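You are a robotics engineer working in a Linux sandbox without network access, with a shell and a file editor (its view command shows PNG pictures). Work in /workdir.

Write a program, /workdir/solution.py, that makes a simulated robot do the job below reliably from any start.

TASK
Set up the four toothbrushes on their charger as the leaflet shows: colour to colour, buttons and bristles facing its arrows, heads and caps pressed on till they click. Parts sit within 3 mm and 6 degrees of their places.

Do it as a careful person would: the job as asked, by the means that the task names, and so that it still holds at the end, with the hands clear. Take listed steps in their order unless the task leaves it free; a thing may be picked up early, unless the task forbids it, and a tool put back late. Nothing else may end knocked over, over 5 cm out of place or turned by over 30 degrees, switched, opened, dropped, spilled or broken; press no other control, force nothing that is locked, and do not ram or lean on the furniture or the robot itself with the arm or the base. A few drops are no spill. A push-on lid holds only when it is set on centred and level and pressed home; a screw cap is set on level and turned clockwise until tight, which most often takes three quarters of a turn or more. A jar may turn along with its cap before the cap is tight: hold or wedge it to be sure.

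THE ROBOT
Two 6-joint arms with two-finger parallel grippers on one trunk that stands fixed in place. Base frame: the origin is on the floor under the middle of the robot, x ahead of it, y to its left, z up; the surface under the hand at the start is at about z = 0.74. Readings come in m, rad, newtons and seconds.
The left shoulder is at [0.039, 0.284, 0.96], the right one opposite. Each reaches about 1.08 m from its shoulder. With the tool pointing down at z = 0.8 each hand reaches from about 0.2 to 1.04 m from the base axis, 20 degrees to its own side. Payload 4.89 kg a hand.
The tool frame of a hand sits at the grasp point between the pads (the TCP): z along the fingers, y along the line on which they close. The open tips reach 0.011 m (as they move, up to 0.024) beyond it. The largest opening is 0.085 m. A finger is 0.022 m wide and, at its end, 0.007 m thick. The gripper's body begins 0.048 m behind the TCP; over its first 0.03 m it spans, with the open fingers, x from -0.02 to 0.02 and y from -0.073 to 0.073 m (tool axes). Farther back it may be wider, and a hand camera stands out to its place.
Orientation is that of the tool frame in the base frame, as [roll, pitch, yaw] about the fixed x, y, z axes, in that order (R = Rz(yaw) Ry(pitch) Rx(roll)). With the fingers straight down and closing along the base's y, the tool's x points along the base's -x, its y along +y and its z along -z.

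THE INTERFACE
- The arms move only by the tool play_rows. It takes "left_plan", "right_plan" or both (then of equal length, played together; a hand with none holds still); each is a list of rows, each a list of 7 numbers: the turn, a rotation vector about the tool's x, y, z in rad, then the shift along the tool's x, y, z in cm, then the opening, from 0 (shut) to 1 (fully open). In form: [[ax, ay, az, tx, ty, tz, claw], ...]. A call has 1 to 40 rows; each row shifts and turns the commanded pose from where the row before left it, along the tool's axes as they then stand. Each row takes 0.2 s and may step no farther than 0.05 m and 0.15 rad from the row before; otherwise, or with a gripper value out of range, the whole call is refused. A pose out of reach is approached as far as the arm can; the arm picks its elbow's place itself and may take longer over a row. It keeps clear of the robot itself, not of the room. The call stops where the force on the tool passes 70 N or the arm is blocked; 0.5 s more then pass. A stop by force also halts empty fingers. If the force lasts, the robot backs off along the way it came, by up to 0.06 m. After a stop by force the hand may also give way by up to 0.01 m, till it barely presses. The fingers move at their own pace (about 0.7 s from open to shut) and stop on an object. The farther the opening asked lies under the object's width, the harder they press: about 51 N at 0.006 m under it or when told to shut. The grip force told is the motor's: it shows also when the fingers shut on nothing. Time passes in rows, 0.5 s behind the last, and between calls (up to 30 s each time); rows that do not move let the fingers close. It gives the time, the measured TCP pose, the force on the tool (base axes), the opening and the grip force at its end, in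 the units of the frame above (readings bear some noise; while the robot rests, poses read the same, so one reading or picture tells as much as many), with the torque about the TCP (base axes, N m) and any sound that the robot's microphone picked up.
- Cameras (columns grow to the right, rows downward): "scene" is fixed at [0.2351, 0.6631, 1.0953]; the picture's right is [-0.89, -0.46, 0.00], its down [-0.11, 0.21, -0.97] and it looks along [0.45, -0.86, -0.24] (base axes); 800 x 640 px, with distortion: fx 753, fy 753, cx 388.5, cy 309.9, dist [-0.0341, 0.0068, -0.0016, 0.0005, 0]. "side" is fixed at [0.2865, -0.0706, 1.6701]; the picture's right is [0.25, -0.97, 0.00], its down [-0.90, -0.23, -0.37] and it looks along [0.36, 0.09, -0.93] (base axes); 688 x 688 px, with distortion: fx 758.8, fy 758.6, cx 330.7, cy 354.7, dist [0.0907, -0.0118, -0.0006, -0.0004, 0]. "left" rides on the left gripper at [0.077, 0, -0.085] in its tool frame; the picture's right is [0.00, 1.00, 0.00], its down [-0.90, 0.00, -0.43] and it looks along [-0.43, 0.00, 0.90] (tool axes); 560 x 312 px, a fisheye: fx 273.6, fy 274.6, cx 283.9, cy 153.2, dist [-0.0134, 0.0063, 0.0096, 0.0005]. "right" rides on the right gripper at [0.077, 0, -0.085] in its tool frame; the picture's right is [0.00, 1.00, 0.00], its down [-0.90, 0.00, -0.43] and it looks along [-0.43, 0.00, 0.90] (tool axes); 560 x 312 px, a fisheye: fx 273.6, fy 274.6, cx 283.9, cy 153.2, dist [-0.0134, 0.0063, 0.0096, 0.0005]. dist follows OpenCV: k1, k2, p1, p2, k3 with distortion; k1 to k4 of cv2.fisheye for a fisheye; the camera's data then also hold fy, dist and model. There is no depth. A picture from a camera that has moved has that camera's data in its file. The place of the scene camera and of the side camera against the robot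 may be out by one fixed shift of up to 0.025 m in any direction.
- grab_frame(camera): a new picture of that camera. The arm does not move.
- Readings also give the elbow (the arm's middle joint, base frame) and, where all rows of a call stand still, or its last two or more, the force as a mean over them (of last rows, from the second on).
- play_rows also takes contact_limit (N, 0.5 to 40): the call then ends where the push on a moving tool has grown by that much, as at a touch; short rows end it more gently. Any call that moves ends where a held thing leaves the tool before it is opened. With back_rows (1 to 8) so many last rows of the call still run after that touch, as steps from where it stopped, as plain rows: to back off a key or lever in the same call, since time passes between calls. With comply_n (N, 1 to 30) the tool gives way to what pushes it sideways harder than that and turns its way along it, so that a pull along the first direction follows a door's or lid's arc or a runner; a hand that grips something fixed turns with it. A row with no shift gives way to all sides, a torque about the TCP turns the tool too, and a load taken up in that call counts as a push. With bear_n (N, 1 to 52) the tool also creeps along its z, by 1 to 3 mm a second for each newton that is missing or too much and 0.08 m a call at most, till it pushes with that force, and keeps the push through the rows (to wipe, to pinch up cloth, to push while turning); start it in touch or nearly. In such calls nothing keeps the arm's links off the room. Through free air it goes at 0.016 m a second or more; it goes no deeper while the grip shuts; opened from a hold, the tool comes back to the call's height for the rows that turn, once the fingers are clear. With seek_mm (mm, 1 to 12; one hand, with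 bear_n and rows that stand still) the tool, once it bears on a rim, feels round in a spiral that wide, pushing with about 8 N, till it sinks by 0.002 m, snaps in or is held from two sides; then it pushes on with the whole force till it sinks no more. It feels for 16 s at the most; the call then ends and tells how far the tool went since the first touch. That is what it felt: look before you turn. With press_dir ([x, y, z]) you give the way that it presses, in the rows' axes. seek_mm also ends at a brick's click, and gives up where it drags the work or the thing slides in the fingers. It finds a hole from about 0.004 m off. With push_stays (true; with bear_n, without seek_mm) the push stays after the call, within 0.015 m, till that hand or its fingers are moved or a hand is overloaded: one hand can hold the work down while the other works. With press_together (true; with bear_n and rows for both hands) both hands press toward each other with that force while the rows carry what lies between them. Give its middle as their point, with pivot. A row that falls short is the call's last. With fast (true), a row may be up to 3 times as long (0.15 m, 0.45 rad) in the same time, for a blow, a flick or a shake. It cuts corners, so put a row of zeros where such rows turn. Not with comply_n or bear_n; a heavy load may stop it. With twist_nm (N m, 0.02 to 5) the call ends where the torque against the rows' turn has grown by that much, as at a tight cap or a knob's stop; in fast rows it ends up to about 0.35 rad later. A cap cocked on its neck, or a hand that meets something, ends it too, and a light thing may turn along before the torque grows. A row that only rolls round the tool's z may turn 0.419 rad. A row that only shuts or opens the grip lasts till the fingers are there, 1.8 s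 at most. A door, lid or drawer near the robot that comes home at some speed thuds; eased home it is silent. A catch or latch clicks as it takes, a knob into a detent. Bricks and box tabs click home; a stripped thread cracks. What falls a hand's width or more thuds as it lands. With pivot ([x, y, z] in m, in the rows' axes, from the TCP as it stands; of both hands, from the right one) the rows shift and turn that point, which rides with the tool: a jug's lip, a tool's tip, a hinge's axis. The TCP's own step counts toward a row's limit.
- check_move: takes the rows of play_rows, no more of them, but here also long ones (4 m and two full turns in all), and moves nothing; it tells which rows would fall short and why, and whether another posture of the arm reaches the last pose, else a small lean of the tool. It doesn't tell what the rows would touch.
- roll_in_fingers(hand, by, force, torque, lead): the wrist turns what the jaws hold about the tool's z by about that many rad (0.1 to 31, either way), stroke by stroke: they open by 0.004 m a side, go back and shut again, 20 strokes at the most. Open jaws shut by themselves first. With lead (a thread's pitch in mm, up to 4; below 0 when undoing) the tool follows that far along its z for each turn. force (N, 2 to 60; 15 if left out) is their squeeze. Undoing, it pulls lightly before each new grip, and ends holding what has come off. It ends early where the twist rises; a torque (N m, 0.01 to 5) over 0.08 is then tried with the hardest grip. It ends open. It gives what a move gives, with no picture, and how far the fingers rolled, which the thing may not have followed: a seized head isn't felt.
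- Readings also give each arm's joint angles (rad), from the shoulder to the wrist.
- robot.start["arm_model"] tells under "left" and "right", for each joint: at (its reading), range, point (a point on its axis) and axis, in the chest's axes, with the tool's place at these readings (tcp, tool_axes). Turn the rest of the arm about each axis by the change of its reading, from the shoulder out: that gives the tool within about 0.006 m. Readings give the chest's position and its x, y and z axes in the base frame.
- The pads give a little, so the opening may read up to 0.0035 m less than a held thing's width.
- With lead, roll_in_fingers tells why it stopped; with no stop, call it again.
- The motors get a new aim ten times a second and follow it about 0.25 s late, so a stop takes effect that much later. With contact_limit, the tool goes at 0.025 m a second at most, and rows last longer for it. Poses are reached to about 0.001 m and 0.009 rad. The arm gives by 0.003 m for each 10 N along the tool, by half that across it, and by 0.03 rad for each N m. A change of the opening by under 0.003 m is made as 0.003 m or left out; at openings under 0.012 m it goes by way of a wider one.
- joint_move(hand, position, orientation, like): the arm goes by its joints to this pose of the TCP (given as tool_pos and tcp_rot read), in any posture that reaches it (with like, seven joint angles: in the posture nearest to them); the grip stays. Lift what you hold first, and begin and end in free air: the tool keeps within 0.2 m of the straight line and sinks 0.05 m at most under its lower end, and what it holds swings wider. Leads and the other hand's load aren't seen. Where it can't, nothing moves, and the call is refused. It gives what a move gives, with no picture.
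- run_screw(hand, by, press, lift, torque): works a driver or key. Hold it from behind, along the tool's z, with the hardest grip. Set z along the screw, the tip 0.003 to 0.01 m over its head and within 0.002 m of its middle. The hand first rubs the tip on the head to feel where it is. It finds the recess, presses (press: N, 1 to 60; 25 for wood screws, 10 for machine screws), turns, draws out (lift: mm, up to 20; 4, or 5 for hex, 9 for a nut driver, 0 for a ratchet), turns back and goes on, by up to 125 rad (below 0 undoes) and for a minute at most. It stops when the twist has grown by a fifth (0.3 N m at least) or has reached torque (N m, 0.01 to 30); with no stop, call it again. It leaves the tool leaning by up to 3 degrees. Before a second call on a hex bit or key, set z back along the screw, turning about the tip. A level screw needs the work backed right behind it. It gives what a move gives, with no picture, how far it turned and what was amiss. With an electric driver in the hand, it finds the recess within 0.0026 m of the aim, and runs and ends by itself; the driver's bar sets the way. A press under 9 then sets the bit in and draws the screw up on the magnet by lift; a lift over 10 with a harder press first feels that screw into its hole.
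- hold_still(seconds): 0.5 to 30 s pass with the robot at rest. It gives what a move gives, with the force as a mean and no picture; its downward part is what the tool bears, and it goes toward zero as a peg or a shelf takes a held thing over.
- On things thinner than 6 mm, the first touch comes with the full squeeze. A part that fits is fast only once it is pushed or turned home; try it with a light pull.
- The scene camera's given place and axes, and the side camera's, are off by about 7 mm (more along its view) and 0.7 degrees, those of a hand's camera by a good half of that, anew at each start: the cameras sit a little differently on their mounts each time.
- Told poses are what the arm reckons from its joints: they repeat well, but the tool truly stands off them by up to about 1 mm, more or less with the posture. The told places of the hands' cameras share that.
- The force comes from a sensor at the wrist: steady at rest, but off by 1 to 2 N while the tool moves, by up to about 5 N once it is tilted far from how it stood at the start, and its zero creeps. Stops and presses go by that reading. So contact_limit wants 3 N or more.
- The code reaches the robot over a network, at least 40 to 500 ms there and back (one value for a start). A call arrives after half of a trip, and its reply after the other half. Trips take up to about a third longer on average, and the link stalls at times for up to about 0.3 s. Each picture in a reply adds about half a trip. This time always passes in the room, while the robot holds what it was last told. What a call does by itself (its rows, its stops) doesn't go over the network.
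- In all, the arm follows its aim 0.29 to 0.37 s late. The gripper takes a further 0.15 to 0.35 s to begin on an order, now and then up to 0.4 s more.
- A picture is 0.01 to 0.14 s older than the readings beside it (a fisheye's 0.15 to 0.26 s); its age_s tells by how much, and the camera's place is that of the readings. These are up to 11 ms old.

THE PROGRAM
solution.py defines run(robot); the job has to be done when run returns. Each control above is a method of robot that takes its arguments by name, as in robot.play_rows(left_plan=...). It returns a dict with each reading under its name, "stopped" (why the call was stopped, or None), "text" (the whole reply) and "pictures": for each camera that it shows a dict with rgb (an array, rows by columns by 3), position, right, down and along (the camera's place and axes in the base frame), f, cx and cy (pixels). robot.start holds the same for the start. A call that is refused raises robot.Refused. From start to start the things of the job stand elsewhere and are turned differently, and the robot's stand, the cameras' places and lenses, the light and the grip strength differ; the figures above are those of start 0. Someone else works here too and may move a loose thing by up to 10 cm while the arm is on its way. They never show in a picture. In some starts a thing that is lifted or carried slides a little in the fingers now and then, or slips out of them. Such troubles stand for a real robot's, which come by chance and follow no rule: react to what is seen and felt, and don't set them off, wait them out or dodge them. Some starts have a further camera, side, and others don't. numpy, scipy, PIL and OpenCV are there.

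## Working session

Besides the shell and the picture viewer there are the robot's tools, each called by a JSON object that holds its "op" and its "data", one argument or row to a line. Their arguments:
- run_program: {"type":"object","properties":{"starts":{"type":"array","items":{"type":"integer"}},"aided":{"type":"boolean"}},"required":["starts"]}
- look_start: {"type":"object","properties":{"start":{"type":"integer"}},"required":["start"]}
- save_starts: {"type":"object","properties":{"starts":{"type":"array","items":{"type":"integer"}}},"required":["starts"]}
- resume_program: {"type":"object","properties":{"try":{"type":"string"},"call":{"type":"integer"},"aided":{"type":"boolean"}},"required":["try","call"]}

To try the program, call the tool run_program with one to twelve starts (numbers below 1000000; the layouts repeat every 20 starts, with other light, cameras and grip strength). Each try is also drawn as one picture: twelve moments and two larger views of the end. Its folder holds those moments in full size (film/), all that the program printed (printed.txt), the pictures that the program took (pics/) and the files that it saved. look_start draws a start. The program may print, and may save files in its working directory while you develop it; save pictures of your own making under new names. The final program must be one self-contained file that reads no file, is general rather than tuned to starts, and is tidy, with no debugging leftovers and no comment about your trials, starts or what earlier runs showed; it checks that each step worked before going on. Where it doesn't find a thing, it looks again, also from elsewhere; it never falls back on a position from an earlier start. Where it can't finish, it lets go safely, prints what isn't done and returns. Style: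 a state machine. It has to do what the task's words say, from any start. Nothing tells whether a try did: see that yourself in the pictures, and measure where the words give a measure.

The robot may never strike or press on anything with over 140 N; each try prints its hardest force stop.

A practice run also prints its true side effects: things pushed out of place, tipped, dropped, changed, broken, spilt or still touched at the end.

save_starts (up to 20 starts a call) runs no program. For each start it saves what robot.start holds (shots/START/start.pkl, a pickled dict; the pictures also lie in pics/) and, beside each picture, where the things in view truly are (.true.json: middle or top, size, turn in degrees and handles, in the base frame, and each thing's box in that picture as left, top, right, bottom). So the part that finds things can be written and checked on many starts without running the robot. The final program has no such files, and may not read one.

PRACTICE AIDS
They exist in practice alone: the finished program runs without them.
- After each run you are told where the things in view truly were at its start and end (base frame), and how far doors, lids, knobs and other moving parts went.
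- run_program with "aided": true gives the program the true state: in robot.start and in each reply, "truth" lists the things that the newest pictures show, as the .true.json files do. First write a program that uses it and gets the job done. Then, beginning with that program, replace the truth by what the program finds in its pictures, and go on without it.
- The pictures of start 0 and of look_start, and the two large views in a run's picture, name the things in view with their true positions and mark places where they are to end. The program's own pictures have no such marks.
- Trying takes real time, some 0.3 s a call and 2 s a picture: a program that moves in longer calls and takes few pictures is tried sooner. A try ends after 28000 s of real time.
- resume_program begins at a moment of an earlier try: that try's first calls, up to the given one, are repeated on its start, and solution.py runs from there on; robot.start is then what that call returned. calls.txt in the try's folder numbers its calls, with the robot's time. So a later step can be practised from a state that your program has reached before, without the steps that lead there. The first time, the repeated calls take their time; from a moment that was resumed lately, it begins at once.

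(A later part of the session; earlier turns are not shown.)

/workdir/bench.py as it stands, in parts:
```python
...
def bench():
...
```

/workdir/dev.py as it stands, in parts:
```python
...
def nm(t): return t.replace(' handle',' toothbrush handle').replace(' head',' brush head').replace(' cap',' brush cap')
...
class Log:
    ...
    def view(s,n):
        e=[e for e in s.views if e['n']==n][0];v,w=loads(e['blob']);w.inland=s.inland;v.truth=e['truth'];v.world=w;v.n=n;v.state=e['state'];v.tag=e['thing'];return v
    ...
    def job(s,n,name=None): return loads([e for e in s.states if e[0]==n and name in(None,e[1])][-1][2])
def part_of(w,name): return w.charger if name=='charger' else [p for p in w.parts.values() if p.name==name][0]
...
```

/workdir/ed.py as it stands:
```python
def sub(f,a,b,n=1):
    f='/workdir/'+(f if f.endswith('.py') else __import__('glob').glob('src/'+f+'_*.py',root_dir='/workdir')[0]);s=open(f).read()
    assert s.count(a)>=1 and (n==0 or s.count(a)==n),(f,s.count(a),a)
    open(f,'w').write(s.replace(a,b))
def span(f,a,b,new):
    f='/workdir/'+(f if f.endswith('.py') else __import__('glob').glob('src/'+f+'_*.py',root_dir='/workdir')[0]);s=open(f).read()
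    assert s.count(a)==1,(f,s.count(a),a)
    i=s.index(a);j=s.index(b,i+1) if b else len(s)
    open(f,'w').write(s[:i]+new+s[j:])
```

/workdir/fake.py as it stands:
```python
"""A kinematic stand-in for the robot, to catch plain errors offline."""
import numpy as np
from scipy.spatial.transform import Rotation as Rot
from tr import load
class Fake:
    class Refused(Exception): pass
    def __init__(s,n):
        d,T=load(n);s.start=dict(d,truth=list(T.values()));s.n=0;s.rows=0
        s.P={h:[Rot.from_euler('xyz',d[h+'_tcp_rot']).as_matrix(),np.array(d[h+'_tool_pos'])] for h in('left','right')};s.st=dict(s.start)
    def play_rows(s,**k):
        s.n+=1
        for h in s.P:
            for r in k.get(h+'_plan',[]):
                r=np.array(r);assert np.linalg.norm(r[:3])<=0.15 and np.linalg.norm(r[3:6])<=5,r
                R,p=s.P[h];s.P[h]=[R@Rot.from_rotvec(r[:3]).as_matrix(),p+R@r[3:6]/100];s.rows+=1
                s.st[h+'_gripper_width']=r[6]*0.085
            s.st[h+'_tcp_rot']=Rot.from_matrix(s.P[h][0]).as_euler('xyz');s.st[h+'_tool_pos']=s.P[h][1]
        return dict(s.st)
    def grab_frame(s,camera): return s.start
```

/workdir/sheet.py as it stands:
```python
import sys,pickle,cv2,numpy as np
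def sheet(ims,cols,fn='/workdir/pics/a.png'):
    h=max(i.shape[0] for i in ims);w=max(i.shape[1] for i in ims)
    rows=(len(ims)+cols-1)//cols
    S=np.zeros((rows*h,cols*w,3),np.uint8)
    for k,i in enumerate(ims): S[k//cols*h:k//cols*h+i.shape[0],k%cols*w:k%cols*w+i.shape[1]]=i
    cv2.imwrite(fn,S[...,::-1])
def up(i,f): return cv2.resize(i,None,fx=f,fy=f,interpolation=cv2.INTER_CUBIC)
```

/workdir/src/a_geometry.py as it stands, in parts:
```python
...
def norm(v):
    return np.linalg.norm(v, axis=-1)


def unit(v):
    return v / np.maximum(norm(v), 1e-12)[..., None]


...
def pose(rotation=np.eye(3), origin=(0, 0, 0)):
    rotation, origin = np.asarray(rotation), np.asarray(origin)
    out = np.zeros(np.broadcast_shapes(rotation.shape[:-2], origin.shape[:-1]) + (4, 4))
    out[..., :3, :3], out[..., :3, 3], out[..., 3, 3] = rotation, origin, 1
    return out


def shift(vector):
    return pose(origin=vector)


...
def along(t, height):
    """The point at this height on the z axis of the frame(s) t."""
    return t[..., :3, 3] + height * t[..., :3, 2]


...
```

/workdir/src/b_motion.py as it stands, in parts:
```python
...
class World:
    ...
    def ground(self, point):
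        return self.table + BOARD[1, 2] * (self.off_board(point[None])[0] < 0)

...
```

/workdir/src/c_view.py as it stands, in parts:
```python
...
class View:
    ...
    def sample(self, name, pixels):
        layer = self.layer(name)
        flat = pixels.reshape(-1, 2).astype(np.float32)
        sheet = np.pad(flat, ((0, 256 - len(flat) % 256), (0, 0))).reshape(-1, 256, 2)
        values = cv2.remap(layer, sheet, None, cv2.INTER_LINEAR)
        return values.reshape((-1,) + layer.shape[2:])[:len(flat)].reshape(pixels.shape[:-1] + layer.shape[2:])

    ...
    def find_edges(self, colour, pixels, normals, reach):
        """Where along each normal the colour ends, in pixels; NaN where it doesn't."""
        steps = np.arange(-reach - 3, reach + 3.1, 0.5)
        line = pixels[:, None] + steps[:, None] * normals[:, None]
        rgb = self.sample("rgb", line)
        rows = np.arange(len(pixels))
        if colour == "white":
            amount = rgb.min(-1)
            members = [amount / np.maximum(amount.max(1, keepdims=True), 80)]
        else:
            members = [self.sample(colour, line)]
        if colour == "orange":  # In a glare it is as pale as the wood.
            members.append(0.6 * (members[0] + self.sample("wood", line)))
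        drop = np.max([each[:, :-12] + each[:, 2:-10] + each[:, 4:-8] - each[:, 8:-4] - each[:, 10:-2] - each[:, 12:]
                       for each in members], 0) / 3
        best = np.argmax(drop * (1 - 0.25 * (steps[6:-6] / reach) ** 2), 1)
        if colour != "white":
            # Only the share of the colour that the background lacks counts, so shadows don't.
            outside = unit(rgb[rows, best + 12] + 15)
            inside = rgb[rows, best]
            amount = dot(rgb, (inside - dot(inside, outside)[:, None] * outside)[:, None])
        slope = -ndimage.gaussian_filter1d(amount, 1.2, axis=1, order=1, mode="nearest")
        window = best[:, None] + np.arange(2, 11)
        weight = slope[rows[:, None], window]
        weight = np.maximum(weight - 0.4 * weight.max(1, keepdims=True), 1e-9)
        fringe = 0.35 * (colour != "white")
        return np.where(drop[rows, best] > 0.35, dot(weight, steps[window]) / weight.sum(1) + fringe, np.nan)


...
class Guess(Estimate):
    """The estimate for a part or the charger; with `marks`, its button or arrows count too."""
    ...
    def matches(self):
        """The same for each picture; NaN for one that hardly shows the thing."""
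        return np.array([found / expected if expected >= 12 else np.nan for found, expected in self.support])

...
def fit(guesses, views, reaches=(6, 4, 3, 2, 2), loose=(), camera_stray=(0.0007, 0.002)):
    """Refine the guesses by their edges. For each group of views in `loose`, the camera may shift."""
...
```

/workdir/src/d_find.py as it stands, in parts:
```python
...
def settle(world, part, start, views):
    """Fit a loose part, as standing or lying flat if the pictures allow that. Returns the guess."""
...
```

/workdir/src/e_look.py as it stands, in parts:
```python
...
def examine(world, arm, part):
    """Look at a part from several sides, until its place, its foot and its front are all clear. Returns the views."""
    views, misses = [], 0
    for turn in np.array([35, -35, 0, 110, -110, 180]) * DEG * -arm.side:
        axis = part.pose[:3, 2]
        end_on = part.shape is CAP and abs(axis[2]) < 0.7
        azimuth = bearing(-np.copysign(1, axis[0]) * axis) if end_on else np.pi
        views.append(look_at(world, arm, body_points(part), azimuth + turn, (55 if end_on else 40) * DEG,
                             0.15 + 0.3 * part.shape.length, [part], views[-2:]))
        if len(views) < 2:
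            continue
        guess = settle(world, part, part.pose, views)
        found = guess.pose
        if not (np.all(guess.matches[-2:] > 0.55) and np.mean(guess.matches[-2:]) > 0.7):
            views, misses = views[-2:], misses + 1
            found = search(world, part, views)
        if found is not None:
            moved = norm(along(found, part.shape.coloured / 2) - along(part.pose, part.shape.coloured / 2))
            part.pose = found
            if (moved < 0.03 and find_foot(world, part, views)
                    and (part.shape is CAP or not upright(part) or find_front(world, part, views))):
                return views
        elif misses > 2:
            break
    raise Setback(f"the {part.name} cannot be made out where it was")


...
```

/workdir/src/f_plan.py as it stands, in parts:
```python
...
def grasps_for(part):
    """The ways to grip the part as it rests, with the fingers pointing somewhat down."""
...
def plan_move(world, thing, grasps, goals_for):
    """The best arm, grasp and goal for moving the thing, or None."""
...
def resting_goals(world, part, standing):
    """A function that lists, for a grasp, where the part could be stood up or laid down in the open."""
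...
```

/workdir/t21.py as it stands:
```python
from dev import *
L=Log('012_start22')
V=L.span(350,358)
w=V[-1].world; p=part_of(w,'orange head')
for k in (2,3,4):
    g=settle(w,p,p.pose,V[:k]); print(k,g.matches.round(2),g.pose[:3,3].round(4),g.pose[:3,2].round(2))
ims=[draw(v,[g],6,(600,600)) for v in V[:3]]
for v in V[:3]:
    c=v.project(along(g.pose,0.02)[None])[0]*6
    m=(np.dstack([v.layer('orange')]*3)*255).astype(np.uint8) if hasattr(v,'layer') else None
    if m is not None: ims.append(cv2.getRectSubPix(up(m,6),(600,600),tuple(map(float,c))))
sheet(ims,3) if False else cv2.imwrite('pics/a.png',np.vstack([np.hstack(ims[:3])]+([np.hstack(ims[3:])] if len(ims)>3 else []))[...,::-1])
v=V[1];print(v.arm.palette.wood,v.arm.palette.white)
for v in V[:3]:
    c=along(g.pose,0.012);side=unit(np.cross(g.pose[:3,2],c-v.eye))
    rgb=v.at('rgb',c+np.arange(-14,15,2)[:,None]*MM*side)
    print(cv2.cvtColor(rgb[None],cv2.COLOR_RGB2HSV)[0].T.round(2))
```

View /workdir/pics/a.png

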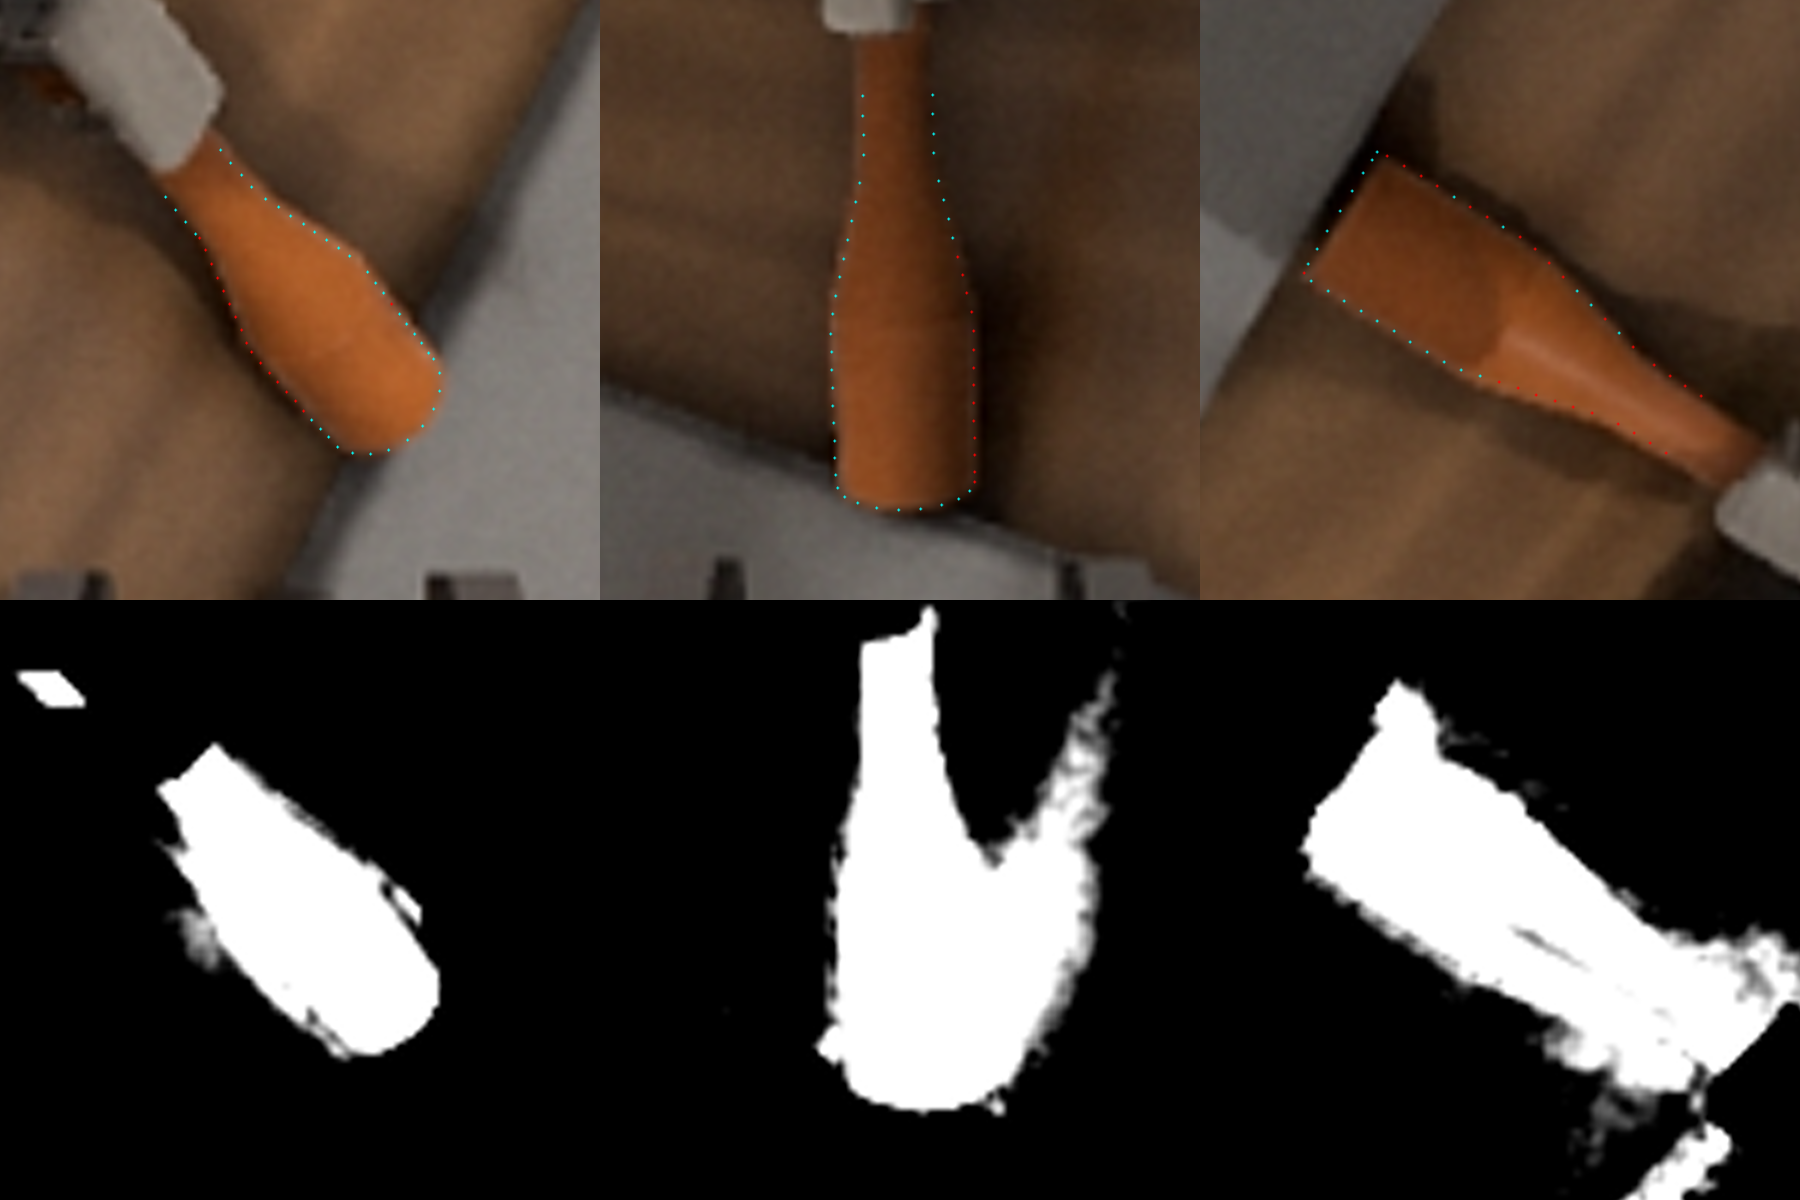

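```bash
cd /workdir && cat bench.py; ls bench | head; cat mkbench.py; cat ed.py; cat summ.py; ls runs | tail -40
```

```text
from dev import *
import dev
from collections import defaultdict
def cases():
    for s in S12:
        A,V=data(s);w=loads(pickle.load(open(f'bench/w{s}.pkl','rb')))
        sv=[v for v in V if v.tag=='survey']
        for p in w.parts.values():
            vs=[v for v in V if v.tag==p.name]
            if len(vs)==2:
                t=vs[1].truth[nm(p.name)]['centre']
                if norm(along(p.pose,p.shape.length/2)-t)<.004: yield (p.shape.name,w,p,p.pose,vs,t)
            if s in(0,4,15): yield ('sv '+p.shape.name,w,p,p.pose,sv,V[12].truth[nm(p.name)]['centre'])
        for n in A: yield ('charger',w,w.charger,w.charger.pose,[v for v in V if v.tag=='calib' and v.arm.name==n],V[12].truth['family charger']['centre'])
    for r in ('007_start0','007_start1'):
        L=Log(r);E=L.views;k=0
        for i,e in enumerate(E[:-3]):
            if e['thing']=='charger' or e['state']==E[i-1]['state']: continue
            n={'pick':1,'plan_part':2,'line_up':3}.get(e['state'])
            if not n: continue
            vs=[L.view(x['n']) for x in E[i:i+n]];w=vs[-1].world;p=part_of(w,e['thing']);t=vs[-1].truth[nm(p.name)]['centre']
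            if norm(along(p.pose,p.shape.length/2)-t)<.004: yield (e['state']+(' wood' if n<3 and w.ground(p.pose[:3,3])<.745 else ''),w,p,p.pose,vs,t)
def bench():
    R=defaultdict(list)
    for cat,w,p,P,vs,t in cases():
        g=Guess(w,p,P,(.004,.004,.004,.05,.05,.05) if len(vs)>1 else (.0007,.0007,.0002,.003,.003,.01),marks=cat=='charger');fit([g],vs,(4,3,2,2))
        miss=np.concatenate([g.edge_errors(v,2)[1] for v in vs])
        c=carry(g.pose,np.array([[.006,0,.019]]))[0] if cat=='charger' else along(g.pose,p.shape.length/2)
        wrong=Guess(w,p,shift(.003*g.pose[:3,2]+.003*unit(np.cross(g.pose[:3,2],vs[0].eye-c)))@g.pose,[1e-6]*6);fit([wrong],vs,(2,))
        R[cat].append([g.match,np.nanmin(g.matches),np.nanmean(miss),np.nanstd(miss),norm(c-t)*1e3,wrong.match,(c-t)[2]*1e3])
    for cat,r in sorted(R.items()):
        r=np.array(r);print('%-15s n%3d match %.2f min %.2f | view p10 %.2f min %.2f | bias %.2f sd %.2f | err %.2f max %.2f z %.2f| wrong %.2f max %.2f'%(cat,len(r),r[:,0].mean(),r[:,0].min(),np.percentile(r[:,1],10),r[:,1].min(),np.nanmean(r[:,2]),np.nanmean(r[:,3]),r[:,4].mean(),r[:,4].max(),r[:,6].mean(),r[:,5].mean(),r[:,5].max()))
w0.pkl
w1.pkl
w12.pkl
w13.pkl
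w14.pkl
w15.pkl
w16.pkl
w18.pkl
w2.pkl
w4.pkl
from dev import *
from fake import Fake
from multiprocessing import Pool
def one(s):
    A,V=data(s);j=Job(Fake(s));w=j.world;w.charger.pose=A['left'].chg;j.views=[v for v in V if v.tag=='survey']
    for a in w.arms: a.aim=a.tool=a.rest
    j.identify();w.arms=[]
    for p in w.parts.values():
        vs=[v for v in V if v.tag==p.name]
        if len(vs)==2 and norm(along(p.pose,p.shape.length/2)-vs[1].truth[nm(p.name)]['centre'])<.004:
            p.pose=settle(w,p,p.pose,vs).pose;find_foot(w,p,vs)
    pickle.dump(dumps(w),open(f'/workdir/bench/w{s}.pkl','wb'))
if __name__=='__main__': Pool(2).map(one,S12)
def sub(f,a,b,n=1):
    f='/workdir/'+(f if f.endswith('.py') else __import__('glob').glob('src/'+f+'_*.py',root_dir='/workdir')[0]);s=open(f).read()
    assert s.count(a)>=1 and (n==0 or s.count(a)==n),(f,s.count(a),a)
    open(f,'w').write(s.replace(a,b))
def span(f,a,b,new):
    f='/workdir/'+(f if f.endswith('.py') else __import__('glob').glob('src/'+f+'_*.py',root_dir='/workdir')[0]);s=open(f).read()
    assert s.count(a)==1,(f,s.count(a),a)
    i=s.index(a);j=s.index(b,i+1) if b else len(s)
    open(f,'w').write(s[:i]+new+s[j:])
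import sys,re,glob
for d in sorted(sum((glob.glob(f'/workdir/runs/{a}' if 'start' in a else f'/workdir/runs/{a}_*') for a in sys.argv[1:] if a[0]!='-'),[])):
    T=open(d+'/trace.txt').read().splitlines();print('==',d.split('/')[-1],T[-1][:60]);row=[];st='';pk=''
    for l in T:
        b=l.split('] ',1)[-1];n=l[1:].split(' ')[0]
        m=re.match(r'(\w+) cpu \d+ ?(\w+ \w+)?',b)
        if m:
            if st=='press': row.append('%s h%s F%d%s'%(pk,h,F,'' if snap or 'ha' in pk else ' NOSNAP@'+n))
            st=m[1]
            if st=='pick': pk=''.join(x[:k] for x,k in zip((m[2] or 'c h').split(),(1,2)))
            if st=='slide_on': F=0;snap=False;h='?'
        m=re.search(r'F \[(.*?)\]',b)
        if m and st in('slide_on','press','tamp'): F=max(F,abs(float(m[1].split()[2])));snap|='snap' in b
        elif m and (max(abs(float(x)) for x in m[1].split())>16): print('   ',st,l[:130])
        if 'HEIGHT' in b: h='%.0f'%float(b.split()[-1])
        elif 'OFF' in b: pass
        elif 'NOTE' in b and 'All four' not in b or 'MISF' in b or 'Error' in b: print("   ",re.sub(r"stopped on its way: stopped in row.*held thing left.*","SLIP",re.sub(r" +"," ",l))[:150])
    if '-p' in sys.argv: print('   ',' | '.join(row))
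    else:
        for r in row:
            if 'NOSNAP' in r: print('   ',r)
006_start4
006_start6
006_start8
007_start0
007_start1
008_start0
008_start1
008_start2
008_start3
009_start0
009_start1
009_start3
009_start5
010_start14
010_start15
010_start16
010_start2
010_start4
010_start6
011_start10
011_start11
011_start12
011_start13
011_start17
011_start18
011_start19
011_start35
011_start7
011_start8
011_start9
012_start11
012_start12
012_start13
012_start19
012_start21
012_start22
012_start23
012_start24
012_start25
012_start26
```

```bash
cd /workdir && cat > t22.py <<'E'
from dev import *
import dev,bench
c0=bench.cases
C=[c for c in c0() if c[0]=='charger' or c[2].colour=='orange']
bench.cases=lambda:C
bench.bench()
E
./py t22.py; python - <<'E'
from ed import *
sub('c','''        if colour == "orange":  # In a glare it is as pale as the wood.
            members.append(0.6 * (members[0] + self.sample("wood", line)))
''','''        if colour == "orange":  # In a glare it is as pale as the wood, and it tints its own shadow on the wood.
            lit = members[0] * np.ptp(rgb, axis=-1)
            members += [0.6 * (members[0] + self.sample("wood", line)),
                        0.7 * lit / np.maximum(lit.max(1, keepdims=True), 30)]
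''')
E
./py t22.py; ./py t21.py | head -3
```

```text
2 [0.7  0.71] [ 0.6223 -0.0845  0.7461] [-0.97 -0.    0.24]
3 [0.7  0.73 0.61] [ 0.622  -0.0847  0.7463] [-0.97 -0.    0.23]
4 [0.72 0.73 0.61 0.7 ] [ 0.6221 -0.0849  0.7464] [-0.97  0.01  0.23]Traceback (most recent call last):
  File "/workdir/t22.py", line 6, in <module>
    bench.bench()
    ~~~~~~~~~~~^^
  File "/workdir/bench.py", line 26, in bench
    g=Guess(w,p,P,(.004,.004,.004,.05,.05,.05) if len(vs)>1 else (.0007,.0007,.0002,.003,.003,.01),marks=cat=='charger');fit([g],vs,(4,3,2,2))
  File "/workdir/src/c_view.py", line 244, in __init__
    self.blockers, self.lookalikes = world.obstacles([thing]), world.lookalikes(thing)
                                     ~~~~~~~~~~~~~~~^^^^^^^^^
  File "/workdir/src/b_motion.py", line 274, in obstacles
    pegs = [np.r_[peg + height * Z, 0.002] for peg in self.pegs.values() for height in (0.004, PEG_HEIGHT - 0.002)]
                                                      ^^^^^^^^^^^^^^^^
AttributeError: 'list' object has no attribute 'values'
Traceback (most recent call last):
  File "/workdir/t22.py", line 6, in <module>
    bench.bench()
    ~~~~~~~~~~~^^
  File "/workdir/bench.py", line 26, in bench
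    g=Guess(w,p,P,(.004,.004,.004,.05,.05,.05) if len(vs)>1 else (.0007,.0007,.0002,.003,.003,.01),marks=cat=='charger');fit([g],vs,(4,3,2,2))
  File "/workdir/src/c_view.py", line 246, in __init__
    self.blockers, self.lookalikes = world.obstacles([thing]), world.lookalikes(thing)
                                     ~~~~~~~~~~~~~~~^^^^^^^^^
  File "/workdir/src/b_motion.py", line 274, in obstacles
    pegs = [np.r_[peg + height * Z, 0.002] for peg in self.pegs.values() for height in (0.004, PEG_HEIGHT - 0.002)]
                                                      ^^^^^^^^^^^^^^^^
AttributeError: 'list' object has no attribute 'values'
```

```bash
cd /workdir && sed -i 's/0.7 \* lit \//LITK * lit \//' src/c_view.py && cat > t22.py <<'E'
from dev import *
import dev
from collections import defaultdict
R=defaultdict(list)
for r in sorted(glob.glob('runs/01[12]_*')):
    r=r.split('/')[1];L=Log(r);E=L.views
    for i,e in enumerate(E[:-3]):
        if not (e['thing'] or '').startswith('orange') or e['state']==E[i-1]['state']: continue
        n={'pick':1,'plan_part':2,'line_up':3}.get(e['state'])
        if not n: continue
        vs=[L.view(x['n']) for x in E[i:i+n]];w=vs[-1].world;p=part_of(w,e['thing'])
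        if not isinstance(w.pegs,dict): w.pegs={}
        if nm(p.name) not in vs[-1].truth or p.pose is None: continue
        t=vs[-1].truth[nm(p.name)]['centre']
        if norm(along(p.pose,p.shape.length/2)-t)>.004: continue
        cat=e['state']+(' wood' if n<3 and w.ground(p.pose[:3,3])<.745 else '')
        for K in (0,.7,1):
            dev.LITK=K
            g=Guess(w,p,p.pose,(.004,.004,.004,.05,.05,.05) if len(vs)>1 else (.0007,.0007,.0002,.003,.003,.01));fit([g],vs,(8,6,4,3,2,2))
            c=along(g.pose,p.shape.length/2)
            wrong=Guess(w,p,shift(.003*g.pose[:3,2]+.003*unit(np.cross(g.pose[:3,2],vs[0].eye-c)))@g.pose,[1e-6]*6);fit([wrong],vs,(2,))
            R[cat,K].append([g.match,np.nanmin(np.r_[g.matches,1]),norm(c-t)*1e3,wrong.match])
for cat,r in sorted(R.items()):
    r=np.array(r);print('%-25s n%3d match %.2f min %.2f | view p10 %.2f min %.2f | err %.2f max %.2f | wrong %.2f max %.2f'%(cat,len(r),r[:,0].mean(),r[:,0].min(),np.percentile(r[:,1],10),r[:,1].min(),r[:,2].mean(),r[:,2].max(),r[:,3].mean(),r[:,3].max()))
E
./py t22.py
```

```text
('line_up', 0)            n 60 match 0.94 min 0.76 | view p10 0.74 min 0.33 | err 0.75 max 1.88 | wrong 0.24 max 0.38
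('line_up', 0.7)          n 60 match 0.95 min 0.76 | view p10 0.76 min 0.33 | err 0.75 max 1.86 | wrong 0.24 max 0.38
('line_up', 1)            n 60 match 0.95 min 0.76 | view p10 0.78 min 0.33 | err 0.75 max 1.83 | wrong 0.25 max 0.38
('pick', 0)               n 64 match 0.97 min 0.84 | view p10 0.91 min 0.84 | err 0.75 max 1.71 | wrong 0.11 max 0.24
('pick', 0.7)             n 64 match 0.97 min 0.84 | view p10 0.91 min 0.84 | err 0.75 max 1.71 | wrong 0.12 max 0.26
('pick', 1)               n 64 match 0.97 min 0.84 | view p10 0.91 min 0.84 | err 0.75 max 1.71 | wrong 0.13 max 0.29
('pick wood', 0)          n  6 match 0.91 min 0.64 | view p10 0.73 min 0.64 | err 0.60 max 1.01 | wrong 0.08 max 0.12
('pick wood', 0.7)        n  6 match 0.91 min 0.64 | view p10 0.73 min 0.64 | err 0.60 max 1.01 | wrong 0.08 max 0.12
('pick wood', 1)          n  6 match 0.92 min 0.64 | view p10 0.75 min 0.64 | err 0.60 max 1.01 | wrong 0.08 max 0.12
('plan_part', 0)          n 63 match 0.95 min 0.76 | view p10 0.76 min 0.67 | err 1.14 max 3.39 | wrong 0.36 max 0.48
('plan_part', 0.7)        n 63 match 0.95 min 0.76 | view p10 0.76 min 0.67 | err 1.14 max 3.39 | wrong 0.36 max 0.48
('plan_part', 1)          n 63 match 0.95 min 0.77 | view p10 0.76 min 0.67 | err 1.14 max 3.38 | wrong 0.36 max 0.48
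('plan_part wood', 0)     n 12 match 0.82 min 0.67 | view p10 0.63 min 0.61 | err 0.82 max 1.41 | wrong 0.28 max 0.41
('plan_part wood', 0.7)   n 12 match 0.84 min 0.70 | view p10 0.67 min 0.67 | err 0.81 max 1.41 | wrong 0.28 max 0.41
('plan_part wood', 1)     n 12 match 0.90 min 0.81 | view p10 0.71 min 0.70 | err 0.78 max 1.41 | wrong 0.30 max 0.40
```

```bash
cd /workdir && python - <<'E'
from ed import *
sub('c','''            members += [0.6 * (members[0] + self.sample("wood", line)),
                        LITK * lit / np.maximum(lit.max(1, keepdims=True), 30)]
''','''            members += [0.6 * (members[0] + self.sample("wood", line)), lit / np.maximum(lit.max(1)[:, None], 30)]
''')
sub('e','''        found = guess.pose
        if not (np.all(guess.matches[-2:] > 0.55) and np.mean(guess.matches[-2:]) > 0.7):
''','''        found, (each, both) = guess.pose, (0.5, 0.6) if misses else (0.55, 0.7)
        if not (np.all(guess.matches[-2:] > each) and np.mean(guess.matches[-2:]) > both):
''')
E
cat > t23.py <<'E'
from dev import *
L=Log('012_start22')
j=L.job(349,'plan_part');w=j.world;w.inland=L.inland;p=j.thing
V=L.span(350,358)
p.pose=settle(w,p,p.pose,V[:2]).pose
gr=grasps_for(p)
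for st in (True,False):
    m=plan_move(w,p,gr,resting_goals(w,p,st))
    print(st,m and (m.arm.name,m.cost,(p.pose@m.grasp.tool).round(3),m.goal[:3,3]))
E
./py t23.py; ./seg 012_start22 605 640 170;  ./seg 012_start24 405 425 170
```

```text
True None
False ('left', 4.404531770682189, array([[ 0.974, -0.008, -0.225,  0.61 ],
       [-0.007, -1.   ,  0.002, -0.085],
       [-0.225,  0.   , -0.974,  0.772],
       [ 0.   ,  0.   ,  0.   ,  1.   ]]), array([0.56  , 0.375 , 0.7475]))
[608 1387s] pick cpu 161 pink cap [ 0.7538 -0.031   0.7624] tilt 90.0 yaw 146.6 | err [0.8 0.  0.4] T 90 -120.0
[608 1387s]    plan right seat cost 2.35 w 0.024 at [21.  0. 20.] pick z [-0.15  0.09 -0.98] x [ 0.85 -0.5  -0.17] place z [-0.86  0.49 -0.18] x [-0.15  0.08  0.98] [ 0.5
[611 1392s]    fit pick [1.] moved 0.8 0.0 pink cap [ 0.7538 -0.0318  0.7625] tilt 90.0 yaw 145.6 | err [ 0.8 -0.8  0.5] T 90 -120.0
[615 1401s] line_up cpu 161 
[621 1421s]    fit measure_held [0.96 0.98 0.97] moved 2.2 2.1 pink cap [ 0.5178 -0.0881  0.9866] tilt 1.9 yaw 60.2 | err [-1.2  0.9 -0.4] T 1 -22.0
[621 1421s]    fit measure_held [1. 1. 1.] moved 0.8 0.5 pink head [ 0.5188 -0.0888  0.9129] tilt 0.5 yaw -89.9 | err [-1.2  0.2 -0.1] T 0 -90.0
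[621 1421s] SETBACK the pink cap has slid too far in the fingers
[621 1421s]    NOTE line_up: the pink cap has slid too far in the fingers
[621 1421s] recover cpu 162 
[622 1423s] rescue cpu 162 
[624 1429s] set_down cpu 162 
[630 1448s]    fit measure_held [0.6  0.86 0.91] moved 1.7 0.2 pink cap [ 0.5606 -0.3413  0.8038] tilt 90.2 yaw -120.1 | err [ 0.6 -0.3 -1.2] T 86 -28.0
[630 1448s]    fit measure_held [0.6  0.86 0.91] moved 1.7 0.2 pink cap [ 0.5606 -0.3413  0.8038] tilt 90.2 yaw -120.0 | err [ 0.6 -0.3 -1.2] T 86 -28.0
[630 1448s]    fit measure_held [0.6  0.86 0.91] moved 1.7 0.2 pink cap [ 0.5606 -0.3413  0.8038] tilt 90.2 yaw -119.8 | err [ 0.6 -0.3 -1.2] T 86 -28.0
[633 1461s]       right z 0.776 F [-0.  0.  1.] w 0.0237 stopped in row 9 (right hand): the force  
[635 1465s] plan_again cpu 163 
[635 1465s] plan_part cpu 163 pink cap [ 0.5604 -0.3405  0.7516] tilt 90.2 yaw -119.9 | err [ 0.4 -0.5 -0.4] T 90 -1.0
[639 1473s] pick cpu 165 pink cap [ 0.5605 -0.3396  0.7521] tilt 90.0 yaw -91.6 | err [0.5 0.4 0.1] T 90 -1.0
[639 1473s]    plan right seat cost 1.96 w 0.024 at [23.  0. 25.] pick z [-0.   -0.5  -0.87] x [ 0.01  0.87 -0.5 ] place z [-0.86 -0.01 -0.51] x [-0.51 -0.    0.86] [ 0.5
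[408 872s] pick cpu 70 pink cap [ 0.8245 -0.1263  0.7618] tilt 90.0 yaw 30.7 | err [ 0.5 -0.3 -0.2] T 91 -5.0
[408 872s]    plan right seat cost 2.85 w 0.024 at [21. -0. 18.] pick z [-0. -0. -1.] x [ 0.91  0.42 -0.  ] place z [-0.96  0.26 -0.01] x [-0.01  0.    1.  ] [ 0.42  -0.1
[410 878s]    fit pick [0.97] moved 0.1 0.2 pink cap [ 0.8246 -0.1263  0.7618] tilt 90.0 yaw 28.2 | err [ 0.6 -0.3 -0.2] T 91 -5.0
[414 887s] line_up cpu 70 
[421 909s]    fit measure_held [0.91 1.   0.94] moved 0.4 2.7 pink cap [ 0.3983 -0.1112  0.9886] tilt 3.5 yaw 74.7 | err [ 0.3 -0.2  0.6] T 3 -15.0
[421 909s]    fit measure_held [ 1.  1. nan] moved 0.7 0.4 pink head [ 0.4004 -0.1113  0.9134] tilt 0.3 yaw -90.0 | err [ 0.4 -0.3  0.4] T 0 -90.0
[421 909s] SETBACK the pink cap has slid too far in the fingers
[421 909s]    NOTE line_up: the pink cap has slid too far in the fingers
[421 909s] recover cpu 71 
[422 911s] rescue cpu 71 
[424 916s] set_down cpu 71 
```

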